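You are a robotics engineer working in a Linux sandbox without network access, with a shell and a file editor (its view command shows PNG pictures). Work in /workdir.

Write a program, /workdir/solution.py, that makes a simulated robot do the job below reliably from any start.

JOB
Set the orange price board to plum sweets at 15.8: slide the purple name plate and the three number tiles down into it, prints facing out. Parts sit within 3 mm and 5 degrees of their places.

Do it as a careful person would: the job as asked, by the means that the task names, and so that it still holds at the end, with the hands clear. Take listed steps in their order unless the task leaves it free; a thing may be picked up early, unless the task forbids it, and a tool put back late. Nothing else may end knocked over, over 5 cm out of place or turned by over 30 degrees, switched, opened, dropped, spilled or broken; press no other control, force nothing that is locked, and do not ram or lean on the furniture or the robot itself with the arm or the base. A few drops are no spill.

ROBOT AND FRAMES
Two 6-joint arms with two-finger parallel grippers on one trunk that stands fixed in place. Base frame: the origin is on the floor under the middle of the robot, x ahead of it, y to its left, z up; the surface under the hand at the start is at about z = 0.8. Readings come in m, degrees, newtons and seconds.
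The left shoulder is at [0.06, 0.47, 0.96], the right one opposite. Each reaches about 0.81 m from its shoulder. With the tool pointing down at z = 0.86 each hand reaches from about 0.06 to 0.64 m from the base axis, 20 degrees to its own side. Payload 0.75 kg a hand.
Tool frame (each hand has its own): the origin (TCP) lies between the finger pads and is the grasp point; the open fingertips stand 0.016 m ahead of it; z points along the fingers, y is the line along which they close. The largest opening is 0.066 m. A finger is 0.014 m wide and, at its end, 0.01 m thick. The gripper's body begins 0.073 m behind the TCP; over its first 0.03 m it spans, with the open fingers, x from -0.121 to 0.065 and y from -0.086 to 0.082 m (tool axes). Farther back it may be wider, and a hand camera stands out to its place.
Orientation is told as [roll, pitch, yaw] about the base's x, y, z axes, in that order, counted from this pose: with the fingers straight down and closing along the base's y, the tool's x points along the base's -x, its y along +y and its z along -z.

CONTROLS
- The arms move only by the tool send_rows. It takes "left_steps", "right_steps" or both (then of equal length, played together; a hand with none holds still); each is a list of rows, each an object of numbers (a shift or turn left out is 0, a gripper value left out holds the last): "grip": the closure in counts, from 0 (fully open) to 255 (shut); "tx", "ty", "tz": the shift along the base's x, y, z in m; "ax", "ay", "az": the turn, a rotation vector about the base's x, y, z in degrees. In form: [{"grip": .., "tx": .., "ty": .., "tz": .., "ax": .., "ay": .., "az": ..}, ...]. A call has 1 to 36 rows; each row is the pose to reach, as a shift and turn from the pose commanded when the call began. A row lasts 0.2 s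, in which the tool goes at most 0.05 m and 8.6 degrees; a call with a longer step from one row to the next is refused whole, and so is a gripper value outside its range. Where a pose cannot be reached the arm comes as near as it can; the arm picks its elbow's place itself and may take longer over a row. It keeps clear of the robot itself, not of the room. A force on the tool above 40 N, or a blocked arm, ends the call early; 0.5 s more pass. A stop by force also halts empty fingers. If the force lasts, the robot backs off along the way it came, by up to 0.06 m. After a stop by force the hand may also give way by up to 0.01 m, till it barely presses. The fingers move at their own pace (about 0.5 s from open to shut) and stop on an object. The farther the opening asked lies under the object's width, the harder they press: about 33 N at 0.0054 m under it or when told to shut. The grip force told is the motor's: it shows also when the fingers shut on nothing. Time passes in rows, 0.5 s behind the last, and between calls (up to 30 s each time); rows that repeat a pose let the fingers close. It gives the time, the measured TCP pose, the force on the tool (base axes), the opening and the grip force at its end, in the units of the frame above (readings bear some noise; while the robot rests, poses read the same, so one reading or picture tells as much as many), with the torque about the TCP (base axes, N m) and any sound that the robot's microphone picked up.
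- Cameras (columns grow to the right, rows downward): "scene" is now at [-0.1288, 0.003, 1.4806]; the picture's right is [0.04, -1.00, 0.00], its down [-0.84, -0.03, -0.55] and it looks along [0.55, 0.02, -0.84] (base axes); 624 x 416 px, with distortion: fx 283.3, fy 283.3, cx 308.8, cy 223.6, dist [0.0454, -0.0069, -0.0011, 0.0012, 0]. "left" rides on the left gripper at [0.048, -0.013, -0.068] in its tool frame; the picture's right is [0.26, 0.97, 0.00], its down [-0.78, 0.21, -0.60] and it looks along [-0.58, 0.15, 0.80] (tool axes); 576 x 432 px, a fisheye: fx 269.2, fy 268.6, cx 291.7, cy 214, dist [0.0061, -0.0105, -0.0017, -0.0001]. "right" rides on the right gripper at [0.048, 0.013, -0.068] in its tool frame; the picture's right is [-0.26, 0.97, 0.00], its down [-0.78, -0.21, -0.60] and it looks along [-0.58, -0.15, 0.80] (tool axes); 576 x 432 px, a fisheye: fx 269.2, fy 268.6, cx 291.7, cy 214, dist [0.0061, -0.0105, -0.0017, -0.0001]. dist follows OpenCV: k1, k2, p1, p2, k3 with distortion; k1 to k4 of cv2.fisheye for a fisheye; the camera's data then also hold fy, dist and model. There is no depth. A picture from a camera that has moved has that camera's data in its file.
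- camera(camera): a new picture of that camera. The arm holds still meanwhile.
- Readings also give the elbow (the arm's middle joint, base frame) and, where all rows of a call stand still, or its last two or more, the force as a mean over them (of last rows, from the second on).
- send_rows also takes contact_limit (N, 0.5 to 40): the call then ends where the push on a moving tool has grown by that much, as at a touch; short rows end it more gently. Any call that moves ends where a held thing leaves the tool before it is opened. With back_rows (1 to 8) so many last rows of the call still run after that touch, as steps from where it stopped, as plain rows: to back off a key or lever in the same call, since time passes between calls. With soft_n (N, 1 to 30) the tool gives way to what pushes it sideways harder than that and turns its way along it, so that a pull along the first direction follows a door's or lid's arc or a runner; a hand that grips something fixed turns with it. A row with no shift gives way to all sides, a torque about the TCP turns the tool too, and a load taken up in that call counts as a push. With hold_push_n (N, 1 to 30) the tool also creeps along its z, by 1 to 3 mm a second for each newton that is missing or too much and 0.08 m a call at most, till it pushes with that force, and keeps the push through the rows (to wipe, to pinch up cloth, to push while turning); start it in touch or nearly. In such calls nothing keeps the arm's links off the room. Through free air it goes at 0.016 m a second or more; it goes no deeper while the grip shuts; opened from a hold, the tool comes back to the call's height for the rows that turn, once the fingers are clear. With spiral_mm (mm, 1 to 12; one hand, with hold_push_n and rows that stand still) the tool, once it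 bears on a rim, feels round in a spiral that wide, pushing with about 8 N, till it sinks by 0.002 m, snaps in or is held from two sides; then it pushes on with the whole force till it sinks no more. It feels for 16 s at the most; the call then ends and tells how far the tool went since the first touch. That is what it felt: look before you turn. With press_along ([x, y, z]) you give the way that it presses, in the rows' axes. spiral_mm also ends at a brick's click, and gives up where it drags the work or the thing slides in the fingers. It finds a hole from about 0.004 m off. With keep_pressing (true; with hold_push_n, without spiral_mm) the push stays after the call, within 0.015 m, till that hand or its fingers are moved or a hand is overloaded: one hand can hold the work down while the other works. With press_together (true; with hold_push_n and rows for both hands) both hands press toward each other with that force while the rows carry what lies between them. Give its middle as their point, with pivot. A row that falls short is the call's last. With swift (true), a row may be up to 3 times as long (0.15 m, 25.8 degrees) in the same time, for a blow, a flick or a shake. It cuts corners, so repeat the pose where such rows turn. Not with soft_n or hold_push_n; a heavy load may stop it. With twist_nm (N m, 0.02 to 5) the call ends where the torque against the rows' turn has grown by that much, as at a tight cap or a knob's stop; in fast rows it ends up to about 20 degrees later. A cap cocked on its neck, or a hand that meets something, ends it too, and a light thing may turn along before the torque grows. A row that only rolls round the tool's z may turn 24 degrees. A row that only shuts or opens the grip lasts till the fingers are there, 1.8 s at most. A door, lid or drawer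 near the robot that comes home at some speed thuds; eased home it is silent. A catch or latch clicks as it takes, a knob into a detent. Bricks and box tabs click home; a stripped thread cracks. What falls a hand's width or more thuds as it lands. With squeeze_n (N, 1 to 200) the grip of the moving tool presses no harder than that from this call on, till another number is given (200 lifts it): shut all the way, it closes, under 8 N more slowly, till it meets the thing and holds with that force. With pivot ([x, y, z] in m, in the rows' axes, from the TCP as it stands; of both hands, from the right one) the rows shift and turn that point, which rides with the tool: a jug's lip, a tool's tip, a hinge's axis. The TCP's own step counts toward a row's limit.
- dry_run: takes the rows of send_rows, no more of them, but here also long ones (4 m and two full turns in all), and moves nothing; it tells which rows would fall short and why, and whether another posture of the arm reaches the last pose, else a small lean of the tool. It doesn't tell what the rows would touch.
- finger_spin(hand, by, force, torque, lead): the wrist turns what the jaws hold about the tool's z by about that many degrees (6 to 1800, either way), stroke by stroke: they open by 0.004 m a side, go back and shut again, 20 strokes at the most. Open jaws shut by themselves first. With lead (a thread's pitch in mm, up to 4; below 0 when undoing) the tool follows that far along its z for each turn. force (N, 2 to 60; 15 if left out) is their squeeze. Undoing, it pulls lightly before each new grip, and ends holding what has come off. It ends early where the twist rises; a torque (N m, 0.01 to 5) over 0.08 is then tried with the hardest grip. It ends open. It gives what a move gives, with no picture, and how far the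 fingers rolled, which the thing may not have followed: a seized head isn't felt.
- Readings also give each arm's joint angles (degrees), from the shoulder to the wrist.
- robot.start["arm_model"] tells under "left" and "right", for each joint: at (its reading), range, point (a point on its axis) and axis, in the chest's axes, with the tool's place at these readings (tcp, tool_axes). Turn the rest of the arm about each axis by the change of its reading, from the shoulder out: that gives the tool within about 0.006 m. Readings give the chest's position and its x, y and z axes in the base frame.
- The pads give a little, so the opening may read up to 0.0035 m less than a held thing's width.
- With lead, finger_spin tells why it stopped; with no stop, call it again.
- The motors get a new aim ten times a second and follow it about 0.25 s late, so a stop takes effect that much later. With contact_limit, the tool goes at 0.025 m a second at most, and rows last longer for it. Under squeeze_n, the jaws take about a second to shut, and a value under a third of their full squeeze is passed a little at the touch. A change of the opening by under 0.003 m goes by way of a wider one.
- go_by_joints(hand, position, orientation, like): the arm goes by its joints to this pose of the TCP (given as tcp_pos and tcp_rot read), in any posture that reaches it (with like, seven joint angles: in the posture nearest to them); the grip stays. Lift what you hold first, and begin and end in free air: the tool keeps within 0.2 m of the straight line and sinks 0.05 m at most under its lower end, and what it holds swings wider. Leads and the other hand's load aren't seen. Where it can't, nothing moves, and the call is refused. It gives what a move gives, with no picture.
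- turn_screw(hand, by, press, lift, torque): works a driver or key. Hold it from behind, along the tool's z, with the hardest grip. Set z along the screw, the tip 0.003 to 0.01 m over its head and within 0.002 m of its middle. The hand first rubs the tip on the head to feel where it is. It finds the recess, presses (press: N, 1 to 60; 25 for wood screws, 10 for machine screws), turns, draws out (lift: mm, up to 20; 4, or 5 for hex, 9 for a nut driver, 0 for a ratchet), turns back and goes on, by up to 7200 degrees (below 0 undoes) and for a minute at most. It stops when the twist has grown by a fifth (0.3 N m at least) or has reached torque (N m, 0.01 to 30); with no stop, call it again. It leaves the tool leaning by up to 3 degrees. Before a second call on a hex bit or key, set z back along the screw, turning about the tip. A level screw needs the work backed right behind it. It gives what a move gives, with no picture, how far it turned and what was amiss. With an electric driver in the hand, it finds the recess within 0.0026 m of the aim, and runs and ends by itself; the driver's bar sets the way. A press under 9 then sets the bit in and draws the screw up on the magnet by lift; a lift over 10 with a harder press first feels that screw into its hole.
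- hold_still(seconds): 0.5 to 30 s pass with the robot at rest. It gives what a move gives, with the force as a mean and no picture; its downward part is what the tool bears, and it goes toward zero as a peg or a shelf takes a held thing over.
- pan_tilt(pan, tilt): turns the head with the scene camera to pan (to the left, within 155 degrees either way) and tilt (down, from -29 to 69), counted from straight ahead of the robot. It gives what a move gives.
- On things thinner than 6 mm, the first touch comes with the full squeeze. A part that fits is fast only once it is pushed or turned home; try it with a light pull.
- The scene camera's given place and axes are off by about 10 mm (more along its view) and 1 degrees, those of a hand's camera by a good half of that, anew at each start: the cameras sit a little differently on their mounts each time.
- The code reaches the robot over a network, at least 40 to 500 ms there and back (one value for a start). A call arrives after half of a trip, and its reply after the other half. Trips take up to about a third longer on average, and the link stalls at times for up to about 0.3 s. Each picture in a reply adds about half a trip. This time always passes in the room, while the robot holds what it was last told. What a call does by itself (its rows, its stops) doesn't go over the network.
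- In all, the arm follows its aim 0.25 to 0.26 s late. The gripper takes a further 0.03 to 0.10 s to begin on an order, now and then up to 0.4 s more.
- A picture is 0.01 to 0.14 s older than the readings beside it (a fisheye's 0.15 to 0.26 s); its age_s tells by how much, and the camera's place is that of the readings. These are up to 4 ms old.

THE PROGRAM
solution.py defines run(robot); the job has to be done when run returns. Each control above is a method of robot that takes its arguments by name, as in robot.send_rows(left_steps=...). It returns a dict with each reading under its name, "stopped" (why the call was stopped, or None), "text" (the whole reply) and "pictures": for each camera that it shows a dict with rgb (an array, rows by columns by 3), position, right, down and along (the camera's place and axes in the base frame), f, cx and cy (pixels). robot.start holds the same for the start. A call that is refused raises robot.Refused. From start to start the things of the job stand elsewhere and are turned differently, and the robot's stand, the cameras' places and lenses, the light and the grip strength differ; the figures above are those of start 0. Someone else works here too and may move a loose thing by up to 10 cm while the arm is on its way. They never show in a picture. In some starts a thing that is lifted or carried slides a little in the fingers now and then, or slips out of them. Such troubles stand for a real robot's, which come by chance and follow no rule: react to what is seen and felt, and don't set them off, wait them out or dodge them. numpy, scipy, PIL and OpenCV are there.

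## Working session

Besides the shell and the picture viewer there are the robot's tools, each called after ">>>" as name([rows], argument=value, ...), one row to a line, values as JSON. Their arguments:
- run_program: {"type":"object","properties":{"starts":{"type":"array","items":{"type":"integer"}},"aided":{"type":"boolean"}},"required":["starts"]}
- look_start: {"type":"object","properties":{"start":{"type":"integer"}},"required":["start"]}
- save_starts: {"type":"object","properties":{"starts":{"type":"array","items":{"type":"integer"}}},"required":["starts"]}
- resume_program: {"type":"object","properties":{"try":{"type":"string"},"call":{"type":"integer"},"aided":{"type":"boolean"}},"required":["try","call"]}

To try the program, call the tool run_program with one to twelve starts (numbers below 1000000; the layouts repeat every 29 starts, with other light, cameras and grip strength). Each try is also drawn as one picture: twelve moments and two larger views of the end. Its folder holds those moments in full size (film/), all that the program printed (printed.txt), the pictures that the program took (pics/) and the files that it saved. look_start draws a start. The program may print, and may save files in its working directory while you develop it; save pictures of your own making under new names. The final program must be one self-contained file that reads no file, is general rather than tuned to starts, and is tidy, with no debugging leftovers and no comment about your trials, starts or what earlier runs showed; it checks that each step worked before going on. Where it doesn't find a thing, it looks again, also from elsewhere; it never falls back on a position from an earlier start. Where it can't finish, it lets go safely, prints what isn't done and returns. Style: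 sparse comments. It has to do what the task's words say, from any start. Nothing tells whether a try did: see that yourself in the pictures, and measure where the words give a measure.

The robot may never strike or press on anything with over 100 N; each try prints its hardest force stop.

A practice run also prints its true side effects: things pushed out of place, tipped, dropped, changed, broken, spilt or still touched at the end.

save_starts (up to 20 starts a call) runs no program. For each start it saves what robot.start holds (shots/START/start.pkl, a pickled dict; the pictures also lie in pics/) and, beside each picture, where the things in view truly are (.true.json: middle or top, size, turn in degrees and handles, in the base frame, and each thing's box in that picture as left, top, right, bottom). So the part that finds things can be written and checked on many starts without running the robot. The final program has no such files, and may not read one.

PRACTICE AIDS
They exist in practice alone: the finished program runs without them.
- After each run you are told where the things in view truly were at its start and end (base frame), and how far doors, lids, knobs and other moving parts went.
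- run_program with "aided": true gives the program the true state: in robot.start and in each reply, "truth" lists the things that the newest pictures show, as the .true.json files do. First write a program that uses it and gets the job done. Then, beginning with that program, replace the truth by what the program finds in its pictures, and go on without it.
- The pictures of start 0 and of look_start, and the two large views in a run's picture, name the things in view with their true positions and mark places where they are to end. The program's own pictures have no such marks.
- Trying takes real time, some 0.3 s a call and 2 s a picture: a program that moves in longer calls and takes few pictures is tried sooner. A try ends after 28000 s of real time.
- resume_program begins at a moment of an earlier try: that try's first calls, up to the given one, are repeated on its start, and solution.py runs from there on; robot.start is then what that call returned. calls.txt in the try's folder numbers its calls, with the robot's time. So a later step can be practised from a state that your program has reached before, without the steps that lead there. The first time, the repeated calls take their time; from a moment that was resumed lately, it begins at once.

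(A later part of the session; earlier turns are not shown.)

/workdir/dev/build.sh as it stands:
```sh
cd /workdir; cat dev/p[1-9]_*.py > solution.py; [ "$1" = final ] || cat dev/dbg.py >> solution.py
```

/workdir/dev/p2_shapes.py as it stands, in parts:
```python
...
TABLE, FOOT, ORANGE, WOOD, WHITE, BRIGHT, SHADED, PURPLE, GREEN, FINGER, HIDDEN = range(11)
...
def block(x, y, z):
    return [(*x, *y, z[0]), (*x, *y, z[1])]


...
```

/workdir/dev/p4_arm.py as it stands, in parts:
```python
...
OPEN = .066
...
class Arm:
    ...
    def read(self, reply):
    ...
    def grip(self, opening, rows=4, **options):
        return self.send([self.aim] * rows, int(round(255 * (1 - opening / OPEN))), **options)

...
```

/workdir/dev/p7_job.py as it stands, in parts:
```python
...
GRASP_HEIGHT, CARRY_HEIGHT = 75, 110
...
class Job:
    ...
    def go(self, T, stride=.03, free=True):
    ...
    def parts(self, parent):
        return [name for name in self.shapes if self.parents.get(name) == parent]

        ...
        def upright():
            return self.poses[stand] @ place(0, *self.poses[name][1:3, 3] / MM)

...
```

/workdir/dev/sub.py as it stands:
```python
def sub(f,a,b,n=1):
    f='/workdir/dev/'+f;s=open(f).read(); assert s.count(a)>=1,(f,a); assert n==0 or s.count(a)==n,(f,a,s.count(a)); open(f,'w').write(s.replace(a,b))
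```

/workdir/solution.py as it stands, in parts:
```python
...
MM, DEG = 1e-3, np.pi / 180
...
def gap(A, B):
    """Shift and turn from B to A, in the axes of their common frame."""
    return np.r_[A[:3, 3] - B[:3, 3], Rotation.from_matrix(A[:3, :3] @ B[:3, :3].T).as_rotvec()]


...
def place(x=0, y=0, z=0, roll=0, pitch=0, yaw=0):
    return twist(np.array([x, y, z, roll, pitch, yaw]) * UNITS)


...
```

```bash
cd /workdir; sed -n 1,440p solution.py
```

```text
"""Sets the price board to plum sweets at 15.8 with the left hand, guided by its camera."""
from contextlib import suppress

import cv2
import numpy as np
from scipy.ndimage import map_coordinates
from scipy.spatial import ConvexHull
from scipy.spatial.transform import Rotation

MM, DEG = 1e-3, np.pi / 180


# ---------------------------------------------------------------- frames and lenses

def frame(shift=(0, 0, 0), turn=(0, 0, 0)):
    T = np.eye(4)
    T[:3, :3] = Rotation.from_rotvec(turn).as_matrix()
    T[:3, 3] = shift
    return T


def from_axes(shift, axes):
    T = frame(shift)
    u, _, vt = np.linalg.svd(np.transpose(axes))
    T[:3, :3] = u @ vt
    return T


def twist(v):
    return frame(v[:3], v[3:])


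def untwist(T):
    return np.r_[T[:3, 3], Rotation.from_matrix(T[:3, :3]).as_rotvec()]


def gap(A, B):
    """Shift and turn from B to A, in the axes of their common frame."""
    return np.r_[A[:3, 3] - B[:3, 3], Rotation.from_matrix(A[:3, :3] @ B[:3, :3].T).as_rotvec()]


def shifted(T, v):
    v = np.r_[v, 0, 0, 0]
    out = frame(turn=v[3:6]) @ T
    out[:3, 3] = T[:3, 3] + v[:3]
    return out


inv = np.linalg.inv


def apply(T, P):
    return np.asarray(P) @ T[:3, :3].T + T[:3, 3]


def camera_frame(pic):
    return from_axes(pic['position'], [pic['right'], pic['down'], pic['along']])


def project(pic, P):
    x, y, z, k = P[..., 0], P[..., 1], P[..., 2], pic['dist']
    if pic['model'] == 'fisheye':
        r = np.hypot(x, y) + 1e-12
        t = np.arctan2(r, z)
        s = t * np.polyval([k[3], k[2], k[1], k[0], 1], t * t) / r
        u, v = x * s, y * s
    else:
        x, y = x / np.maximum(z, 1e-3), y / np.maximum(z, 1e-3)
        r2 = np.minimum(x * x + y * y, 4)
        s = np.polyval([k[4], k[1], k[0], 1], r2)
        u = x * s + 2 * k[2] * x * y + k[3] * (r2 + 2 * x * x)
        v = y * s + 2 * k[3] * x * y + k[2] * (r2 + 2 * y * y)
    return np.stack([pic['f'] * u + pic['cx'], pic['fy'] * v + pic['cy']], -1)


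def rays(pic, uv):
    centre, focal = [pic['cx'], pic['cy']], [pic['f'], pic['fy']]
    w = (uv - centre) / focal
    for step in range(5):
        r = np.linalg.norm(w, axis=-1, keepdims=True) + 1e-12
        t = r if pic['model'] == 'fisheye' else np.arctan(r)
        D = np.concatenate([w * np.sin(t) / r, np.cos(t)], -1)
        w = w + (uv - project(pic, D)) / focal
    return D



# ---------------------------------------------------------------- shapes (mm)

TABLE, FOOT, ORANGE, WOOD, WHITE, BRIGHT, SHADED, PURPLE, GREEN, FINGER, HIDDEN = range(11)
# Lightness and redness of each surface, the counter's lightness being 1.
LOOKS = np.array([[1, 0], [.3, 0], [.5, .8], [.58, .5], [.74, -.1], [1.05, -.08], [.42, -.05],
                  [.4, -.3], [.4, .05], [.12, 0], [0, 0]])
PALE = TABLE, WHITE, BRIGHT
HEIGHT, TILE, PLATE = 80, 40, 70
HOLDER_FLOOR, HOLDER_TOP, BOARD_FLOOR, BOARD_TOP = 5, 16, 14, 66
SLOTS = {'purple': 75.25, '1': 12.75, '5': -34.75, '8': -90.25}


class Shape:
    """Convex solids, each given as a surface and a stack of rectangles (x0, x1, y0, y1, z)."""

    def __init__(self, solids, front=None, top=None):
        self.solids, edges = [], []
        for surface, stack in solids:
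            V = np.array([(x, y, z) for x0, x1, y0, y1, z in stack for x in (x0, x1) for y in (y0, y1)]) * MM
            hull = ConvexHull(V)
            planes = np.unique(hull.equations.round(7), axis=0)
            surfaces = np.select([planes[:, 0] < -.99, planes[:, 2] > .99], [front or surface, top or surface], surface)
            self.solids.append((planes, surfaces))
            for i, corners in enumerate(hull.simplices):
                for k, j in enumerate(hull.neighbors[i]):
                    if j > i and surface != HIDDEN and hull.equations[i, :3] @ hull.equations[j, :3] < .999:
                        edges.append(V[np.delete(corners, k)])
        self.edges = edges

    def joined(self, others):
        """This shape and the others, each given with its pose on it, as one."""
        whole = Shape([])
        for shape, T in [(self, np.eye(4)), *others]:
            whole.solids += [(planes @ inv(T), surfaces) for planes, surfaces in shape.solids]
            whole.edges += [apply(T, edge) for edge in shape.edges]
        return whole


def block(x, y, z):
    return [(*x, *y, z[0]), (*x, *y, z[1])]


def board_shape():
    ribs = [(-117, -111), (-69.5, -55.5), (-14, -8), (33.5, 39.5), (111, 117)]
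    shadow = (HIDDEN, block((-36, 36), (122, 136), (0, 1)))
    solids = [(FOOT, block((-36, 36), (-122, 122), (0, 14))), shadow,
              (ORANGE, block((2.5, 5.5), (-117, 117), (14, 63)) + [(4, 5.5, -117, 117, 66)])]
    for a, b in ribs:
        inner_a, inner_b = a > -117, b < 117
        lip = (a - 4 * inner_a, b + 4 * inner_b)
        solids += [(ORANGE, block((-2.5, 2.5), (a, b), (14, 63)) + [(-2.5, 2.5, a + 1.5 * inner_a, b - 1.5 * inner_b, 66)]),
                   (ORANGE, block((-5.5, -2.5), lip, (14, 63)) + [(-5.5, -4, *lip, 66)])]
    return Shape(solids)


def holder_shape():
    return Shape([(WOOD, block((-22, 22), (-235, 235), (0, HOLDER_TOP)))])


def row_shape():
    """Covers the room that the holder's parts may take, till they are known."""
    shape = Shape([(WHITE, block((-2.3, 2.3), (-225, 225), (16, 24))),
                   (HIDDEN, [(-2.3, 2.3, -225, 225, 24), (-8, 8, -228, 228, 87)])])
    shape.edges = []
    return shape


def part_shape(name, top=BRIGHT):
    """A plate or tile, standing on its origin with its print toward -x."""
    half = (TILE if name.isdigit() else PLATE) / 2
    front = {'purple': PURPLE, 'green': GREEN}.get(name)
    return Shape([(WHITE, block((-2.25, 2.25), (-half, half), (0, HEIGHT)))], front, top)


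def finger_shape(opening):
    solids, h = [], opening / MM * .514 + .66
    for s in (-1, 1):
        root = (-16.2, 16.2, s * (h + 2.2), s * (h + 15.6), -25)
        solids += [(FINGER, [(-5.2, 5.2, s * h, s * (h + 1.65), 18.7), root]),
                   (HIDDEN, [root] + block((-50, 26), (s * (h + 2), s * (h + 45)), (-36, -58)))]
    return Shape(solids)

# ---------------------------------------------------------------- fitting a shape to a picture

def cast(scene, D):
    """Distance, surface and body that each camera ray meets first; scene lists (shape, pose in the camera)."""
    far, surface, body = np.full(len(D), np.inf), np.full(len(D), TABLE), np.full(len(D), -1)
    for index, (shape, T) in enumerate(scene):
        eye, local = inv(T)[:3, 3], D @ T[:3, :3]
        for planes, surfaces in shape.solids:
            slope = planes[:, :3] @ local.T + 1e-12
            t = -(planes[:, :3] @ eye + planes[:, 3])[:, None] / slope
            entries = np.where(slope < 0, t, -np.inf)
            entry = entries.max(0)
            hit = (entry < np.where(slope > 0, t, np.inf).min(0)) & (entry > 0) & (entry < far)
            far[hit], surface[hit], body[hit] = entry[hit], surfaces[entries[:, hit].argmax(0)], index
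    return far, surface, body


class View:
    def __init__(self, pic):
        self.pic = pic
        rgb = pic['rgb'].astype(np.float32)
        flat = rgb[::4, ::4].reshape(-1, 3)
        # The counter gives the white: its level, and its tint from pixels that are not clipped.
        level = max(np.percentile(flat.mean(1), 90), 20)
        pale = flat[(flat.max(1) < 250) & (flat.mean(1) > .6 * level) & (flat.min(1) > .5 * flat.max(1))]
        balanced = rgb / level / (np.median(pale / pale.mean(1, keepdims=True), 0) if len(pale) else 1)
        self.rgb = np.where(rgb < 250, balanced, balanced.max(2, keepdims=True))
        self.tones = np.dstack([self.rgb.mean(2), 1.5 * (self.rgb[..., 0] - self.rgb[..., 2])]).astype(np.float32)
        self.glare = (rgb.min(2, keepdims=True) > 240).astype(np.float32)
        soft = cv2.GaussianBlur(self.tones, (0, 0), .8)
        slopes = np.dstack([cv2.Sobel(soft, -1, 1, 0, scale=1 / 8), cv2.Sobel(soft, -1, 0, 1, scale=1 / 8)])
        size = np.linalg.norm(slopes, axis=2) + 1e-6
        # Only sharp edges count, not the soft rims of shadows.
        sharp = np.maximum(size - cv2.GaussianBlur(size, (0, 0), 2.2), 0) ** 2
        self.fields = {0: slopes * (sharp / (sharp + .02 ** 2) / size)[..., None]}

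    def field(self, blur):
        if blur not in self.fields:
            self.fields[blur] = cv2.GaussianBlur(self.fields[0], (0, 0), blur) * max(1, blur)
        return self.fields[blur]

    def inside(self, uv, margin=3):
        h, w = self.tones.shape[:2]
        ok = (uv >= margin).all(-1) & (uv < [w - margin, h - margin]).all(-1)
        if self.pic['model'] == 'fisheye':
            ok &= np.linalg.norm(uv - [self.pic['cx'], self.pic['cy']], axis=-1) < w / 2 - 8
        return ok

    def sample(self, image, uv):
        return np.stack([map_coordinates(image[..., c], [uv[..., 1], uv[..., 0]], order=1, mode='nearest')
                         for c in range(image.shape[2])], -1)

    def outline(self, shape, T, others, spacing=3):
        """Points of the shape's edges that should show, with their normals and the contrast across them."""
        points, along = [], []
        for a, b in shape.edges:
            f = np.linspace(0, 1, 25)
            uv = project(self.pic, apply(T, a + f[:, None] * (b - a)))
            run = np.r_[0, np.cumsum(np.linalg.norm(np.diff(uv, axis=0), axis=1) * self.inside(uv[1:], -40) + 1e-9)]
            n = int(run[-1] / spacing)
            points.append(a + np.interp((np.arange(n) + .5) / max(n, 1) * run[-1], run, f)[:, None] * (b - a))
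            along.append(np.tile((b - a) * 1e-3, (n, 1)))
        X, along = np.vstack(points), np.vstack(along)
        P = apply(T, X)
        uv, far = project(self.pic, P), np.linalg.norm(P, axis=1)
        scene = [(shape, T)] + others
        seen = self.inside(uv) & (cast(scene, P / far[:, None])[0] > far - .2 * MM)
        X, uv, far = X[seen], uv[seen], far[seen]
        normal = (project(self.pic, apply(T, X + along[seen])) - uv)[:, ::-1] * [1, -1]
        normal /= np.linalg.norm(normal, axis=1, keepdims=True)
        across = uv + np.array([-1.8, -.1, .1, 1.8])[:, None, None] * normal
        sides = cast(scene, rays(self.pic, across.reshape(-1, 2)))[1].reshape(4, -1)
        contrast = LOOKS[sides[2]] - LOOKS[sides[1]]
        size = np.linalg.norm(contrast, axis=1)
        keep = (sides[0] == sides[1]) & (sides[2] == sides[3]) & (sides != HIDDEN).all(0) & (size > .25)
        # Nearer things may hide more than their poses tell.
        for side in (-4, 4):
            keep &= cast(others, rays(self.pic, uv + side * normal))[0] > far - 15 * MM
        # In glare, pale things cannot be told from each other.
        keep &= ~(np.isin(sides, PALE).all(0) & (self.sample(self.glare, across) > .5).all((0, 2)))
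        return X[keep], uv[keep], normal[keep], contrast[keep] / size[keep, None]

    def motion(self, T, X):
        """Pixel motion of the points X for a small twist of their body."""
        uv = project(self.pic, apply(T, X))
        return np.stack([project(self.pic, apply(T @ twist(e * 1e-6), X)) - uv for e in np.eye(6)], -1) / 1e-6

    def offsets(self, uv, normal, contrast, reach):
        """Distance along each normal to the picture's edge, and whether there is one."""
        d = np.arange(-reach - 1, reach + 1.1, .5)
        grid = (uv[:, None, None] + d[:, None, None] * normal[:, None, None]
                + np.array([-1.2, 0, 1.2])[:, None] * (normal[:, ::-1] * [1, -1])[:, None, None])
        profile = np.einsum('ijc,ic->ij', self.sample(self.tones, grid).mean(2), contrast)
        rise, d = profile[:, 3:] - profile[:, :-3], d[:-3] + .75
        k, i = np.clip(rise.argmax(1), 1, len(d) - 2), np.arange(len(uv))
        before, peak, after = rise[i, k - 1], rise[i, k], rise[i, k + 1]
        found = (peak >= np.maximum(before, after)) & (peak > .05)
        return np.where(found, d[k] + .25 * (before - after) / np.minimum(before - 2 * peak + after, -1e-9), 0), found

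    def search(self, shape, T, root, others, rng):
        """The twist, out of those that root spans, that lays the outline best on the picture's edges."""
        X, uv, normal, contrast = self.outline(shape, T, others)
        if len(X) < 8:
            return np.zeros(6)
        J = self.motion(T, X) @ root
        A = np.einsum('ij,ijk->ik', normal, J)
        # Short edges count the more, the fewer others tell the same.
        leverage = np.einsum('ij,ij->i', A @ inv(A.T @ A + 30 * np.eye(6)), A)
        worth = .3 / len(X) + .7 * leverage / leverage.sum()
        pick = np.searchsorted(np.cumsum(worth), (np.arange(250) + .5) / 250)
        uv, J, A = uv[pick].astype(np.float32), J[pick].astype(np.float32), A[pick]
        weight = (normal[pick, :, None] * contrast[pick, None]).reshape(-1, 4).astype(np.float32) / len(pick)
        spread = np.sqrt((A ** 2).sum(1).mean())
        Z = rng.normal(size=(2500, 6)) * rng.uniform(0, 1.5, (2500, 1))
        for blur in [b for b in (7, 5, 5, 3.5, 2.5, 2.5, 1.7, 1.7, 1.2, 1.2, .8, .8) if b < max(2, spread / 1.5)]:
            at = uv + (Z.astype(np.float32) @ J.reshape(-1, 6).T).reshape(len(Z), -1, 2)
            score = np.einsum('ijk,jk->i', cv2.remap(self.field(blur), at, None, cv2.INTER_LINEAR), weight)
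            elite = Z[np.argsort(.003 * (Z ** 2).sum(1) - score)[:40]]
            stride = np.linalg.cholesky(inv(A.T @ A / len(A) / (.3 * blur) ** 2 + 4 * np.eye(6)))
            steps = rng.normal(size=(800, 6)) * rng.uniform(.3, 2, (800, 1))
            Z = np.vstack([elite, np.tile(elite, (20, 1)) + steps @ stride.T])
        return root @ elite[0]

    def refine(self, shape, T, v, prior, others, riders):
        """Gives the refined twist, its information, and the share of the outline that then lies on edges."""
        for reach, scale in ((3, 1.2), (3, .8), (2, .5), (2, .4)):
            pose = T @ twist(v)
            X, uv, normal, contrast = self.outline(shape, pose, others + [(s, pose @ P) for s, P in riders])
            if len(X) < 12:
                return v, np.zeros((6, 6)), 0
            d, found = self.offsets(uv, normal, contrast, reach)
            A = np.einsum('ij,ijk->ik', normal, self.motion(pose, X))
            step = np.zeros(6)
            for _ in range(6):
                # Neighbouring points share their errors, so each counts as a coarse measurement.
                weight = found / (1 + ((d - A @ step) / scale) ** 2) / (1 + len(X) / 150)
                info = A.T @ (A * weight[:, None])
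                step = np.linalg.solve(info + prior, A.T @ (weight * d) - prior @ v)
            v = untwist(twist(v) @ twist(step))
        return v, info, np.mean(found & (abs(d - A @ step) < 1))

    def locate(self, shape, T, cov, others, riders):
        """Fits the shape near the pose T; the riders stand in it and move with it."""
        guide, prior, root = shape.joined(riders), inv(cov), np.linalg.cholesky(cov)
        rng, fits = np.random.default_rng(0), []
        while len(fits) < 3 and all(share < .85 for _, _, share in fits):
            v = self.search(guide, T, root, others, rng)
            v = untwist(twist(v) @ twist(self.search(guide, T @ twist(v), .6 * root, others, rng)))
            fits.append(self.refine(shape, T, v, prior, others, riders))
        return max(fits, key=lambda fit: fit[2] - .005 * fit[0] @ prior @ fit[0])

# ---------------------------------------------------------------- the arms

DOWN = frame(turn=(0, np.pi, 0))
JOINTS = [0, 1, 3, 4, 5, 6]
OPEN = .066


class Trouble(Exception):
    pass


class Arm:
    """Moves the tool along straight lines, allowing for each joint's zero offset and friction band."""

    def __init__(self, robot, side):
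        self.robot, self.side = robot, side
        model = robot.start['arm_model'][side]
        chest = from_axes(robot.start['chest position'], robot.start['chest axes'])
        self.rest = np.radians(model['at'])[JOINTS]
        self.limits = np.radians(model['range'])[JOINTS]
        self.points = apply(chest, np.array(model['point'])[JOINTS])
        self.axes = np.array(model['axis'])[JOINTS] @ chest[:3, :3].T
        self.axes /= np.linalg.norm(self.axes, axis=1, keepdims=True)
        self.tool = chest @ from_axes(model['tcp'], model['tool_axes'])
        self.band = np.c_[np.zeros(6), [.28, .67, .45, .15, .2, .38]] * DEG
        self.band_cov = np.array([np.diag([.5 * DEG, .4 * width]) ** 2 for width in self.band[:, 1]])
        self.offset = np.zeros(6)
        self.read(robot.start)
        self.aim = self.pose

    def forward(self, q):
        T, axes, points = np.eye(4), [], []
        for axis, point, angle in zip(self.axes, self.points, q - self.rest):
            axes.append(T[:3, :3] @ axis)
            points.append(apply(T, point))
            T = T @ frame(point, axis * angle) @ frame(-point)
        T = T @ self.tool
        return T, np.hstack([np.cross(axes, T[:3, 3] - np.array(points)), axes]).T

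    def solve(self, T, q):
        """Joint angles for the pose, near q; None where it is out of reach."""
        for _ in range(40):
            here, J = self.forward(q)
            miss = gap(T, here)
            if abs(miss).max() < 1e-6:
                return q
            step = np.linalg.solve(J.T @ J + 1e-7 * np.eye(6), J.T @ miss)
            q = q + step * min(1, .3 / abs(step).max())
        return None

    def reaches(self, T):
        q = self.solve(T, self.q)
        margin = np.radians([5, 5, 30, 5, 5, 5])
        return q is not None and (q > self.limits[:, 0] + margin).all() and (q < self.limits[:, 1] - margin).all()

    def tucked(self, T):
        """The pose, moved away from the shoulder till the elbow no longer swings out toward a wall beside it."""
        outward = (T[:3, 3] - self.points[1]) * [1, 1, 0]
        for _ in range(20):
            q = self.solve(T, self.q)
            if q is None:
                break
            swing, lift = (frame(turn=self.axes[j] * (q[j] - self.rest[j])) for j in (0, 1))
            if apply(swing @ lift, self.points[2] - self.points[1])[1] * np.sign(self.points[1, 1]) < .025:
                break
            T = shifted(T, .01 * outward / np.linalg.norm(outward))
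        return T

    def read(self, reply):
        angles = Rotation.from_euler('xyz', reply[self.side + '_tcp_rot'], degrees=True)
        self.pose = frame(reply[self.side + '_tcp_pos'], angles.as_rotvec()) @ DOWN
        self.posture = [float(angle) for angle in reply[self.side + '_joint angles']]
        told = np.radians(self.posture)[JOINTS]
        solved = self.solve(self.pose, told)
        self.q = told if solved is None else solved
        self.opening, self.force = reply[self.side + '_grip_width'], reply[self.side + '_ft_force']

    def actual(self):
        return self.forward(self.q + self.offset)[0]

    def send(self, aims, grip=None, **options):
        rows = []
        for aim in aims:
            v = gap(aim, self.aim) / [1, 1, 1, DEG, DEG, DEG]
            rows.append(dict(zip(('tx', 'ty', 'tz', 'ax', 'ay', 'az'), v.tolist()), **({} if grip is None else {'grip': grip})))
        reply = self.robot.send_rows(**{self.side + '_steps': rows}, **options)
        self.read(reply)
        self.aim = self.pose if reply['stopped'] else aims[-1]
        return reply['stopped']

    def grip(self, opening, rows=4, **options):
        return self.send([self.aim] * rows, int(round(255 * (1 - opening / OPEN))), **options)

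    def jump(self, T):
        angles = Rotation.from_matrix((T @ DOWN.T)[:3, :3]).as_euler('xyz', degrees=True)
        self.read(self.robot.go_by_joints(hand=self.side, position=T[:3, 3].tolist(), orientation=angles.tolist(),
                                          like=self.posture))
        self.aim = T

    def move(self, target, stride=.03, free=True):
        """Gives the reason for a stop, or None. Moves in free air also teach the friction bands."""
        here, start = self.actual(), self.q
        way = gap(target, here)
        size = max(np.linalg.norm(way[:3]) / stride, np.linalg.norm(way[3:]) / (min(6, 300 * stride) * DEG))
        n = int(np.ceil(size))
        shares = np.linspace(0, 1, n + 1)[1:]
        if n > 2:
            shares = np.r_[.3 / n, shares[:-1], 1 - .4 / n, 1 - .1 / n, 1]
        path = [start + self.offset]
        for share in shares:
            q = self.solve(shifted(here, way * share), path[-1])
            if q is None:
                raise Trouble('a place is out of reach')
            path.append(q)
        path = np.array(path) - self.offset
        moving = np.ptp(path, axis=0) > .05 * DEG
        heading = np.sign(np.diff(path, axis=0)) * moving
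        aims = [self.forward(q + self.band[:, 0] + s * self.band[:, 1])[0] for q, s in zip(path[1:], heading)]
        aims.append(aims[-1])
        for first in range(0, len(aims), 36):
```

```bash
cd /workdir; sed -n 440,880p solution.py
```

```text
        for first in range(0, len(aims), 36):
            stopped = self.send(aims[first:first + 36])
            if stopped:
                return stopped
        if free:
            if self.force[2] > 10 and self.actual()[2, 3] - target[2, 3] > 5 * MM:
                return 'it met something below'
            self.learn(path, heading[-1], start)
        return None

    def learn(self, path, heading, start):
        lag = path[-1] + self.band[:, 0] + heading * self.band[:, 1] - self.q
        for j in range(6):
            self.band_cov[j, 0, 0] += (.03 * DEG) ** 2 + (.01 * np.linalg.norm(self.q - start)) ** 2
            turned = (self.q[j] - (path[:, j].min() if heading[j] > 0 else path[:, j].max())) * heading[j]
            h = np.array([1, heading[j]])
            short = (lag[j] - h @ self.band[j]) * heading[j] > 0
            if heading[j] and (turned > .1 * DEG or short):
                gain = self.band_cov[j] @ h / (h @ self.band_cov[j] @ h + (.08 * DEG) ** 2)
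                self.band[j] += gain * (lag[j] - h @ self.band[j])
                self.band_cov[j] -= np.outer(gain, h @ self.band_cov[j])



# ---------------------------------------------------------------- what is known of the poses

UNITS = np.repeat([MM, DEG], 3)


def place(x=0, y=0, z=0, roll=0, pitch=0, yaw=0):
    return twist(np.array([x, y, z, roll, pitch, yaw]) * UNITS)


def adjoint(T):
    R = T[:3, :3]
    return np.block([[R, np.cross(T[:3, 3], R.T).T], [np.zeros((3, 3)), R]])


class Belief:
    """The arm's joint offsets and named poses, with one covariance; spreads are in mm and degrees."""

    def __init__(self, arm):
        self.arm, self.pose, self.rows = arm, {}, {}
        self.cov = np.diag(np.radians([1.5, 1, 1, 2.5, 2, 2])) ** 2

    def put(self, name, T, spread):
        if name not in self.rows:
            self.rows[name] = slice(len(self.cov), len(self.cov) + 6)
            self.cov = np.pad(self.cov, (0, 6))
        self.pose[name], self.cov[self.rows[name]], self.cov[:, self.rows[name]] = T, 0, 0
        self.loosen(name, spread)

    def loosen(self, name, spread, about=np.eye(4)):
        root = adjoint(about) * (spread * UNITS)
        self.cov[self.rows[name], self.rows[name]] += root @ root.T

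    def chain(self, names, q):
        """The product of the poses, and its twist per error; 'base' is the base as seen from the tool at q."""
        T, H = np.eye(4), np.zeros((6, len(self.cov)))
        for name in names:
            if name == 'base':
                tool, J = self.arm.forward(q + self.arm.offset)
                step, rows, own = inv(tool), slice(6), -adjoint(frame(tool[:3, 3])) @ J
            else:
                step, rows, own = self.pose[name], self.rows[name], np.eye(6)
            T, H = T @ step, adjoint(inv(step)) @ H
            H[:, rows] += own
        return T, H

    def update(self, H, cov, v, info):
        gain = self.cov @ H.T @ inv(cov)
        self.cov -= gain @ (cov - inv(info + inv(cov))) @ gain.T
        self.arm.offset += gain[:6] @ v
        for name, rows in self.rows.items():
            self.pose[name] = self.pose[name] @ twist(gain[rows] @ v)


# ---------------------------------------------------------------- finding things by colour and print

TABLE_Z = .8
# Digits as bitmaps of 16 rows by 12 columns, 2 mm to the cell.
GLYPHS = {'1': '0300703f07f07f00f00f00f00f00f00f00f07fe7ff7fe7fe',
          '2': '1f07fc7fcf1ee1e01e03c03c0780f03e07f07fefff7ff7fe',
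          '3': '1f83fc7fe71e00e01e03c07c07e01e00fe1ff3effe7fc1f8',
          '5': '7f87fc7fc7f07007307fc7fe31e00e00ef0e79e7fe3fc0f0',
          '8': '0fc3fe3ff78f78f38e3fe3fe7fe78ff8ff9ffff7fe7fc1f8'}


def spot(view, camera, name):
    """Rough pose of the orange board with its dark foot, or of the wooden holder; None if it does not show."""
    r, g, b = np.moveaxis(view.rgb, 2, 0)
    warm = (b < .88 * g) & (r > .3)
    if name == 'board':
        best, bars = .12, [(warm & (g < .64 * r), 45, 0, 234), ((r < .65) & (abs(r - b) < .1), 14, -22, 244)]
    else:
        best, bars = .5, [(warm & (g > .66 * r) & (g < .95 * r) & (b > .35 * r), 12, 0, 470)]
    x, y = np.mgrid[50:800:4, -400:750:4] * MM
    maps = []
    for mask, height, _, _ in bars:
        P = apply(inv(camera), np.dstack([x, y, np.full(x.shape, TABLE_Z + height * MM)]))
        uv = project(view.pic, P)
        maps.append(view.sample(mask[..., None].astype(np.float32), uv)[..., 0] * (view.inside(uv) & (P[..., 2] > 0)))
    dx, dy = np.mgrid[-65:66, -65:66] * 4
    pose = None
    for yaw in np.arange(-40, 41, 2) * DEG:
        across, along, score = dx * np.cos(yaw) + dy * np.sin(yaw), dy * np.cos(yaw) - dx * np.sin(yaw), 1
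        for ground, (_, _, middle, length) in zip(maps, bars):
            bar = (abs(across - middle) < 14) & (abs(along) < length / 2)
            score = score * cv2.filter2D(ground, -1, bar / bar.sum(), borderType=cv2.BORDER_CONSTANT)
        k = np.unravel_index(score.argmax(), score.shape)
        if score[k] > best:
            best, pose = score[k], frame((x[k], y[k], TABLE_Z), (0, 0, yaw))
    return pose


def read_row(view, T, half):
    """Places (mm along y) of the prints that stand in a row on the y axis of the pose T, facing -x."""
    z, y = np.mgrid[HEIGHT:0:-1, half:-half:-1] - .5
    rows = []
    for lean in (0, -3, 3, -6, 6):
        uv = project(view.pic, apply(T @ place(pitch=lean), np.dstack([np.full(y.shape, -2), y, z]) * MM))
        rows.append((view.sample(view.rgb, uv) * view.inside(uv)[..., None]).astype(np.float32))
    r, g, b = np.moveaxis(rows[0][8:38], 2, 0)
    scores = {name: np.convolve(mask.mean(0), np.hanning(PLATE) / 20, 'same') for name, mask in
              (('purple', (b > 1.3 * g) & (r > g)), ('green', (g > 1.15 * r) & (g > 1.2 * b)))}
    found = {name: y[0, score > .6 * score.max()].mean() for name, score in scores.items() if score.max() > .5}
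    scores = {}
    for digit, bits in GLYPHS.items():
        ink = np.unpackbits(np.frombuffer(bytes.fromhex(bits), np.uint8)).reshape(16, 12).astype(np.float32)
        glyph = cv2.GaussianBlur(np.pad(np.kron(ink, np.ones((2, 2), np.float32)), 4), (0, 0), 1.2)
        match = [cv2.matchTemplate(-row.max(2), glyph, cv2.TM_CCOEFF_NORMED) for row in rows]
        scores[digit] = np.pad(np.max(match, (0, 1)), (16, 15))
    for digit, score in scores.items():
        rival = np.max([other for key, other in scores.items() if key != digit], 0)
        score = score * (score > cv2.dilate(rival[None], np.ones((1, 67)))[0] + .04)
        if score.max() > .82:
            found[digit] = y[0, score.argmax()]
    return found


# ---------------------------------------------------------------- the job

GRASP_HEIGHT, CARRY_HEIGHT = 75, 110
GRASP_POINT = place(z=GRASP_HEIGHT)
SLIDE, TILT = [.2, 3, 5, 6, .2, .2], [0, 2, 0, 0, 5, 0]
VANTAGES = place(-60, 0, 220, pitch=-15), place(-70, 40, 250, pitch=-20), place(-40, -40, 240, pitch=-10)
# Places across the arm's reach to look from where the head's camera does not show a thing.
LOOKOUTS = [place(280, y, TABLE_Z / MM + 250, pitch=-15) for y in (200, 50, 350)]
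STANDS = {'holder': holder_shape(), 'board': board_shape()}
LEVELS = {'holder': (HOLDER_FLOOR, HOLDER_TOP), 'board': (BOARD_FLOOR, BOARD_TOP)}


class Setback(Trouble):
    """A step failed in a way that a new look may mend."""


class Job:
    """The poses form a tree from the hand's camera: fingers, the arm's flex, base, board and holder, parts."""

    def __init__(self, robot):
        self.robot, self.arm = robot, Arm(robot, 'left')
        self.mount = inv(self.arm.pose) @ camera_frame(robot.start['pictures']['left'])
        self.belief = Belief(self.arm)
        self.belief.put('fingers', inv(self.mount), [4, 4, 6, .7, .7, .7])
        self.belief.put('flex', np.eye(4), [1.5, 1.5, 1.5, .7, .7, .7])
        self.poses, self.shapes, self.parents = self.belief.pose, {}, {'flex': 'fingers', 'base': 'flex'}
        self.view, self.view_q, self.view_pose = None, self.arm.q, self.arm.pose
        self.home = None

    def put(self, name, parent, shape, T, spread):
        self.shapes[name], self.parents[name] = shape, parent
        self.belief.put(name, T, spread)

    def in_camera(self, name):
        names = [name]
        while names[0] in self.parents:
            names.insert(0, self.parents[names[0]])
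        return self.belief.chain(names, self.view_q)

    def look(self):
        pic = self.robot.camera(camera='left')['pictures']['left']
        pose = camera_frame(pic) @ inv(self.mount)
        way = gap(pose, self.view_pose) / UNITS
        far, turned = np.linalg.norm(way[:3]), np.linalg.norm(way[3:])
        self.belief.loosen('flex', np.repeat([.1 + .012 * far + .02 * turned, .03 + .003 * far + .008 * turned], 3))
        q = self.arm.solve(pose, self.arm.q)
        self.view, self.view_q, self.view_pose = View(pic), self.arm.q if q is None else q, pose
        self.shapes['fingers'] = finger_shape(self.arm.opening)

    def match(self, name):
        T, H = self.in_camera(name)
        cov = H @ self.belief.cov @ H.T + np.diag(.05 * UNITS) ** 2
        riders = self.parts(name)
        others = [(self.shapes[key], self.in_camera(key)[0]) for key in self.shapes if key not in [name, *riders]]
        v, info, share = self.view.locate(self.shapes[name], T, cov, others,
                                          [(self.shapes[key], self.poses[key]) for key in riders])
        return share * (v @ inv(cov) @ v < 4.5 ** 2), (H, cov, v, info)

    def fit(self, name, least=.65, slack=None, about=np.eye(4)):
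        """Refines the poses by the thing's outline in the last picture; tells whether it was seen.
        Slack is how far the thing may have shifted, and is used only if the picture speaks for it."""
        share, match = self.match(name)
        if slack is not None and share < .88:
            tight = self.belief.cov.copy()
            self.belief.loosen(name, slack, about)
            loose_share, loose_match = self.match(name)
            if loose_share > share + .04:
                share, match = loose_share, loose_match
            else:
                self.belief.cov = tight
        if share >= least:
            self.belief.update(*match)
        return share >= least

    def tool(self):
        return self.arm.actual() @ inv(self.poses['flex'])

    def go(self, T, stride=.03, free=True):
        stopped, name = self.arm.move(T @ self.poses['flex'], stride, free), self.held()
        if name and self.arm.opening < 1.5 * MM:
            del self.shapes[name]
            self.arm.grip(OPEN)
            raise Setback(f'the part "{name}" slipped out')
        if stopped:
            raise Setback(f'the hand was stopped: {stopped}')

    def rise(self):
        lack = TABLE_Z / MM + CARRY_HEIGHT + GRASP_HEIGHT - self.tool()[2, 3] / MM
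        if lack > 3:
            self.go(place(z=lack) @ self.tool(), .012, False)

    def scan(self, name):
        """Rough pose from the head's camera, looking around where needed."""
        for aim in (None, (20, 50), (0, 60), (40, 50), (-25, 50)):
            if aim:
                self.robot.pan_tilt(pan=aim[0], tilt=aim[1])
            pic = self.robot.camera(camera='scene')['pictures']['scene']
            pose = spot(View(pic), camera_frame(pic), name)
            if pose is not None:
                return pose
        return None

    def find(self, stand):
        """Finds the board or the holder anew, from in front of it and above."""
        pose = self.poses.get(stand)
        for vantage, lookout in zip(VANTAGES, LOOKOUTS):
            if pose is None:
                pose = self.scan(stand)
            self.go(self.arm.tucked((lookout if pose is None else pose @ vantage) @ DOWN))
            self.look()
            if not self.held():
                self.fit('fingers', .8)
            pose = spot(self.view, inv(self.in_camera('base')[0]), stand)
            if pose is not None:
                self.put(stand, 'base', STANDS[stand], pose, [12, 12, .2, .1, .1, 3])
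                if stand == 'holder':
                    self.forget(stand)
                    self.put('row', stand, row_shape(), np.eye(4), np.zeros(6))
                if self.fit(stand):
                    return
        raise Trouble(f'the {stand} was not found')

    def survey(self, stand, wanted):
        """Finds the stand and reads which parts are in it, looking along it till the wanted ones show."""
        self.rise()
        self.find(stand)
        self.forget(stand)
        for shift in (0, -110, 110):
            if shift:
                self.go(self.arm.tucked(self.poses[stand] @ place(y=shift) @ VANTAGES[0] @ DOWN))
                self.look()
                self.fit(stand)
            floor = LEVELS[stand][0]
            row = read_row(self.view, self.in_camera(stand)[0] @ place(z=floor), 260 if stand == 'holder' else 130)
            new = [name for name in row if name not in self.shapes or (stand, self.parents[name]) == ('board', 'holder')]
            for name in new:
                if stand == 'holder':
                    self.put(name, stand, part_shape(name), place(0, row[name], floor), [.3, 5, .2, .2, 3.5, .3])
                else:
                    slot = min(SLOTS.values(), key=lambda y: abs(y - row[name]))
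                    self.put(name, stand, part_shape(name), place(0, slot, floor), [.4, .6, 3, .5, .7, .3])
            for name in new:
                self.fit(name)
            self.fit(stand)
            if set(wanted) <= set(self.parts(stand)):
                return

    def parts(self, parent):
        return [name for name in self.shapes if self.parents.get(name) == parent]

    def forget(self, stand):
        for name in self.parts(stand):
            del self.shapes[name]

    def held(self):
        return next(iter(self.parts('fingers')), None)

    def unset(self):
        """The parts that do not sit in their slots."""
        return [name for name, y in SLOTS.items() if name not in self.parts('board')
                or np.linalg.norm(self.poses[name][:3, 3] / MM - [0, y, BOARD_FLOOR]) > 3]

    def grasp_for(self, *places):
        """The tool's pose on a part, leaning along the row as far as the reach to its places calls for."""
        for lean in (8, 11, 14, 17, 20, 23, 26):
            grasp = place(0, 2, GRASP_HEIGHT, roll=-lean) @ place(yaw=-90) @ DOWN
            if all(self.arm.reaches(place(z=z) @ part @ grasp) for part in places for z in (0, CARRY_HEIGHT)):
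                break
        return grasp

    def pick(self, name):
        stand = self.parents[name]

        def upright():
            return self.poses[stand] @ place(0, *self.poses[name][1:3, 3] / MM)

        grasp = self.grasp_for(upright(), self.poses['board'] @ place(y=SLOTS[name]))
        self.go(place(z=CARRY_HEIGHT) @ upright() @ grasp)
        for height in (55, 8):
            self.go(place(z=height) @ upright() @ grasp, .012)
            self.look()
            if not (self.fit(stand, .55) and self.fit(name, .5, TILT)):
                raise Setback(f'the part "{name}" is not where it was')
        for height in (4, 0):
            self.go(place(z=height) @ upright() @ grasp, .003)
        part = upright()
        # The pads lay the part into the plane between them.
        in_hand = inv(grasp) @ place(0, *(grasp @ inv(self.tool()) @ part)[1:3, 3] / MM)
        self.arm.grip(0)
        if not 1.5 < self.arm.opening / MM < 6:
            self.arm.grip(OPEN)
            raise Setback(f'the fingers missed the part "{name}"')
        if stand == 'holder':
            self.home = self.poses[name][1, 3] / MM
        self.put(name, 'fingers', part_shape(name, SHADED), in_hand, np.zeros(6))
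        self.belief.loosen(name, [.8, 1.5, 1.2, 1, .8, .8], GRASP_POINT)
        self.go(place(z=LEVELS[stand][1] + 5) @ self.tool(), .005, False)
        self.rise()

    def watch(self, name, stand):
        """Looks at the held part and at what it is to go into."""
        self.look()
        self.belief.loosen(name, [.02, .15, .15, .15, .02, .02], GRASP_POINT)
        if not self.fit(name, .4, SLIDE, GRASP_POINT):
            self.belief.loosen(name, SLIDE, GRASP_POINT)
            raise Setback(f'the part "{name}" has slid in the fingers')
        if not self.fit(stand):
            raise Setback(f'the {stand} is not where it was')

    def insert(self, name, stand, y):
        floor, top = LEVELS[stand]
        full = top - floor

        def lower(height, stride, free=True, aside=(0, 0)):
            """Takes the part's lower edge to that height over the slot's mouth; gives how far off it ends."""
            goal = self.poses[stand] @ place(aside[0], y + aside[1], top + height)
            self.go(goal @ inv(self.poses[name]), stride, free)
            return untwist(inv(goal) @ self.tool() @ self.poses[name])[:3] / MM

        lower(CARRY_HEIGHT - top, .03, aside=(-25, 0))
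        self.watch(name, stand)
        lower(CARRY_HEIGHT - top, .01)
        for attempt, aside in enumerate([(0, 0)] * 4 + [(1.5, 0), (-1.5, 0), (0, 1.5), (0, -1.5)]):
            for height in (26, 12):
                lower(height, .006, aside=aside)
                self.watch(name, stand)
            for height in (8, 5, 2.5):
                miss = lower(height, .003, aside=aside)
            if np.hypot(*miss[:2]) > 1 and attempt < 2:
                continue
            # Short steps down, till the part bears on the slot's floor or on its rim.
            for depth in [1, 4, 8, *range(14, full - 6, 8), *range(max(11, full - 3), full + 7, 3)]:
                short = lower(-depth, .003, False, aside)[2]
                if short > 4:
                    break
            if depth - short > full / 2:
                break
            lower(12, .005, False, aside)
        else:
            raise Trouble(f'the part "{name}" does not go into the {stand}')
        self.arm.grip(.025)
        self.put(name, stand, part_shape(name), place(0, y, floor), [.4, .6, 1.5, .5, .7, .3])
        self.go(place(z=35) @ self.tool(), .01, False)
        self.arm.grip(OPEN)
        self.go(shifted(self.tool(), self.poses[stand][:3, :3] @ [-.03, 0, .03]))
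        self.look()
        if not (self.fit(stand) and self.fit(name, .5)):
            raise Setback(f'the part "{name}" does not show in its slot')

    def work(self):
        Arm(self.robot, 'right').jump(frame((.3, -.42, 1.1)) @ DOWN)
        self.arm.jump(shifted(self.arm.pose, (0, 0, .01)))
        for _ in range(10):
            try:
                self.survey('board', self.parts('board'))
                if not self.unset():
                    return
                if self.held():
                    self.insert(self.held(), 'board', SLOTS[self.held()])
                self.survey('holder', [name for name in self.unset() if name not in self.parts('board')])
                for name in self.unset():
                    if name in self.shapes:
                        self.pick(name)
                        self.insert(name, 'board', SLOTS[name])
                    else:
                        print(f'The part "{name}" was not found.')
            except Setback as setback:
                print('Looking again:', setback)
        raise Trouble('the tries are used up')

    def let_go(self):
        """Puts a held part back into the holder, or else sets it down, and lifts the hand clear."""
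        if self.held():
            with suppress(Exception):
                self.survey('holder', [])
                self.insert(self.held(), 'holder', self.home)
        if self.held():
            self.arm.send([shifted(self.arm.aim, (0, 0, -.005 * k)) for k in range(1, 37)], contact_limit=12)
            del self.shapes[self.held()]
        self.arm.grip(OPEN)
        self.rise()


def run(robot):
    job = Job(robot)
    try:
        job.work()
    except Exception as trouble:
        print(f'Not done: {trouble}. Parts not known to sit in the board: {", ".join(job.unset())}.')
        with suppress(Trouble, robot.Refused):
            job.let_go()
```

```bash
cd /workdir; cp -r dev dev_bak2; python3 - <<'EOF'
exec(open('/workdir/dev/sub.py').read())
sub('p2_shapes.py', '''        inner_a, inner_b = a > -117, b < 117
        lip = (a - 4 * inner_a, b + 4 * inner_b)
        solids += [(ORANGE, block((-2.5, 2.5), (a, b), (14, 63)) + [(-2.5, 2.5, a + 1.5 * inner_a, b - 1.5 * inner_b, 66)]),
''', '''        inner_a, inner_b = a > -117, b < 117
        lip, tip = (a - 4 * inner_a, b + 4 * inner_b), (a + 1.5 * inner_a, b - 1.5 * inner_b)
        solids += [(ORANGE, block((-2.5, 2.5), (a, b), (14, 63)) + [(-2.5, 2.5, *tip, 66)]),
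''')
sub('p4_arm.py', '''        rows = []
        for aim in aims:
            v = gap(aim, self.aim) / [1, 1, 1, DEG, DEG, DEG]
            rows.append(dict(zip(('tx', 'ty', 'tz', 'ax', 'ay', 'az'), v.tolist()), **({} if grip is None else {'grip': grip})))
''', '''        rows, closure = [], {} if grip is None else {'grip': grip}
        for aim in aims:
            v = gap(aim, self.aim) / [1, 1, 1, DEG, DEG, DEG]
            rows.append(dict(zip(('tx', 'ty', 'tz', 'ax', 'ay', 'az'), v.tolist()), **closure))
''')
sub('p7_job.py', '''            new = [name for name in row if name not in self.shapes or (stand, self.parents[name]) == ('board', 'holder')]
''', '''            known = self.parts('board') + self.parts('fingers') + self.parts(stand)
            new = [name for name in row if name not in known]
''')
sub('p7_job.py', '''SLIDE, TILT = [.2, 3, 5, 6, .2, .2], [0, 2, 0, 0, 5, 0]
''', '''# How far a part may slide between the pads, and tilt in the holder (mm, degrees).
SLIDE, TILT = [.2, 3, 5, 6, .2, .2], [0, 2, 0, 0, 5, 0]
''')
sub('p7_job.py', '''        self.go(place(z=CARRY_HEIGHT) @ upright() @ grasp)
        for height in (55, 8):
''', '''        self.go(place(z=CARRY_HEIGHT) @ upright() @ grasp)
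        if self.arm.opening < OPEN - 5 * MM:
            self.arm.grip(OPEN)
        for height in (55, 8):
''')
import glob
for f in sorted(glob.glob('/workdir/dev/p[1-9]_*.py')):
    s=open(f).read().strip('\n')+'\n'
    if 'p7' not in f: s+='\n\n'
    open(f,'w').write(s)
EOF
sh dev/build.sh final; awk 'length>120{print FILENAME": "FNR": "length}' solution.py; grep -n -B3 -A2 '^# -----' solution.py | head -70; python3 - <<'EOF'
import ast,re
src=open('/workdir/solution.py').read()
t=ast.parse(src)
names=set()
for n in ast.walk(t):
    if isinstance(n,(ast.FunctionDef,ast.ClassDef)): names.add(n.name)
    elif isinstance(n,ast.Name) and isinstance(n.ctx,ast.Store): names.add(n.id)
    elif isinstance(n,ast.Attribute) and isinstance(n.ctx,ast.Store): names.add(n.attr)
    elif isinstance(n,ast.alias): names.add(n.asname or n.name)
    elif isinstance(n,ast.arg): names.add(n.arg)
print([n for n in names if len(re.findall(r'\b'+re.escape(n)+r'\b',src))<2])
EOF
```

```text
10-MM, DEG = 1e-3, np.pi / 180
11-
12-
13:# ---------------------------------------------------------------- frames and lenses
14-
15-def frame(shift=(0, 0, 0), turn=(0, 0, 0)):
--
84-    return D
85-
86-
87:# ---------------------------------------------------------------- shapes (mm)
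88-
89-TABLE, FOOT, ORANGE, WOOD, WHITE, BRIGHT, SHADED, PURPLE, GREEN, FINGER, HIDDEN = range(11)
--
167-    return Shape(solids)
168-
169-
170:# ---------------------------------------------------------------- fitting a shape to a picture
171-
172-def cast(scene, D):
--
319-        return max(fits, key=lambda fit: fit[2] - .005 * fit[0] @ prior @ fit[0])
320-
321-
322:# ---------------------------------------------------------------- the arms
323-
324-DOWN = frame(turn=(0, np.pi, 0))
--
461-                self.band_cov[j] -= np.outer(gain, h @ self.band_cov[j])
462-
463-
464:# ---------------------------------------------------------------- what is known of the poses
465-
466-UNITS = np.repeat([MM, DEG], 3)
--
514-            self.pose[name] = self.pose[name] @ twist(gain[rows] @ v)
515-
516-
517:# ---------------------------------------------------------------- finding things by colour and print
518-
519-TABLE_Z = .8
--
577-    return found
578-
579-
580:# ---------------------------------------------------------------- the job
581-
582-GRASP_HEIGHT, CARRY_HEIGHT = 75, 110
[]
```

>>> run_program(starts=[26])

```text
start 26: the program ran to its end; ended at 316 s after 154 calls; force stops 0; side effects: none; picture: runs/023_start26/film.png
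truly, at the start (base frame, m): purple name plate middle [0.375, 0.099, 0.845], turned -93.0 degrees; number one tile middle [0.383, 0.172, 0.845], turned -93.0 degrees; number five tile middle [0.374, -0.032, 0.845], turned -93.0 degrees; number eight tile middle [0.388, 0.288, 0.845], turned -93.0 degrees; green name plate middle [0.387, 0.361, 0.845], turned -93.0 degrees; number three tile middle [0.386, 0.23, 0.845], turned -93.0 degrees; number two tile middle [0.376, 0.026, 0.845], turned -93.0 degrees; tile holder middle [0.381, 0.172, 0.808], turned -93.0 degrees; price board middle [0.495, 0.25, 0.833], turned -90.0 degrees; green sweet middle [0.598, -0.145, 0.853], turned -168.0 degrees; green sweet middle [0.608, -0.109, 0.851], turned -124.0 degrees; green sweet middle [0.6, -0.087, 0.825], turned -1.0 degrees; green sweet middle [0.621, -0.036, 0.839], turned 54.0 degrees; green sweet middle [0.622, -0.054, 0.837], turned 171.0 degrees; green tub lid middle [0.63, 0.08, 0.864], turned -90.0 degrees; green sweet middle [0.608, -0.166, 0.838], turned -167.0 degrees
truly, at the end (base frame, m): purple name plate middle [0.495, 0.324, 0.854], turned -90.0 degrees; number one tile middle [0.495, 0.262, 0.854], turned -90.0 degrees; number five tile middle [0.495, 0.215, 0.854], turned -90.0 degrees; number eight tile middle [0.495, 0.161, 0.854], turned -90.0 degrees; number three tile middle [0.385, 0.23, 0.845], turned -93.0 degrees; price board middle [0.495, 0.25, 0.833], turned -90.0 degrees; green name plate middle [0.386, 0.361, 0.845], turned -93.0 degrees; tile holder middle [0.379, 0.172, 0.808], turned -93.0 degrees; number two tile middle [0.376, 0.026, 0.845], turned -93.0 degrees; green tub lid middle [0.63, 0.08, 0.864], turned -90.0 degrees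; tub with the green lid middle [0.63, 0.08, 0.833], turned -90.0 degrees; sweet scoop middle [0.7, 0.215, 0.821], turned 2.0 degrees; tongs middle [0.726, 0.339, 0.815], turned 0.0 degrees; green sweet middle [0.621, -0.036, 0.839], turned 54.0 degrees; green sweet middle [0.649, -0.022, 0.829], turned 179.0 degrees; top drawer middle [0.64, 0.298, 0.688], slid to 0.0 (shut 0.0, open 0.695)
truly, parts that move: top drawer slides from 0 (shut) to 695 (open) mm: 0 at the start, 0 to 0 on the way, 0 at the end; spray bottle trigger turns from 0 (shut) to 20 (open) degrees: -0 at the start, -0 to -0 on the way, -0 at the end; second drawer slides from 0 (shut) to 695 (open) mm: 0 at the start, 0 to 0 on the way, 0 at the end
```

View /workdir/runs/023_start26/film.png

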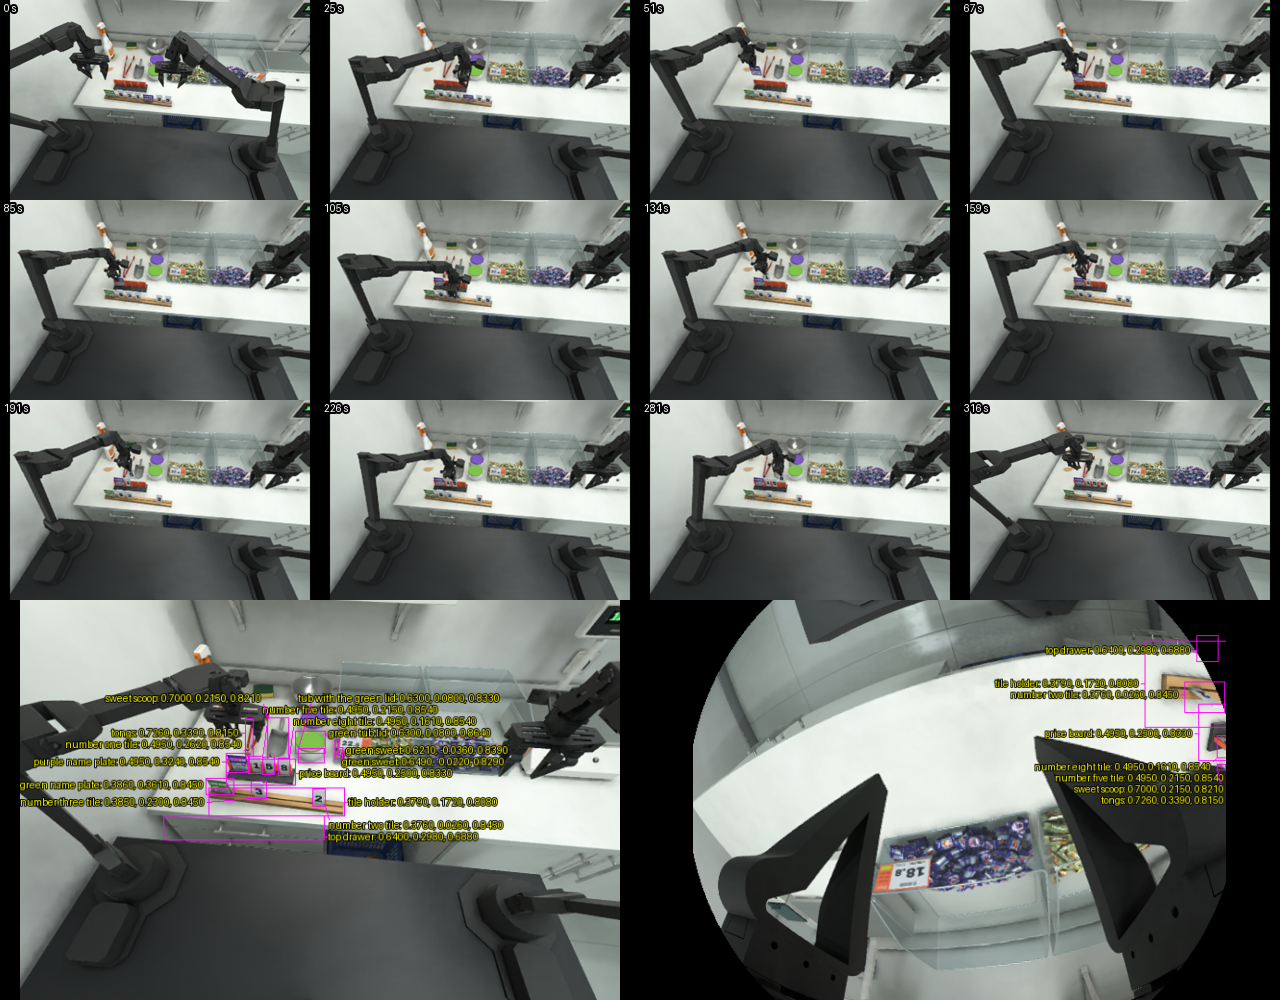

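```bash
cd /workdir; cat runs/023_start26/printed.txt; ls runs/023_start26; tail -5 runs/023_start26/calls.txt
```

```text
calls.txt
film
film.png
pics
printed.txt
solution.py
150 306.8 s send_rows
151 307.1 s camera
152 310.6 s send_rows
153 315.5 s send_rows
154 315.8 s camera
```

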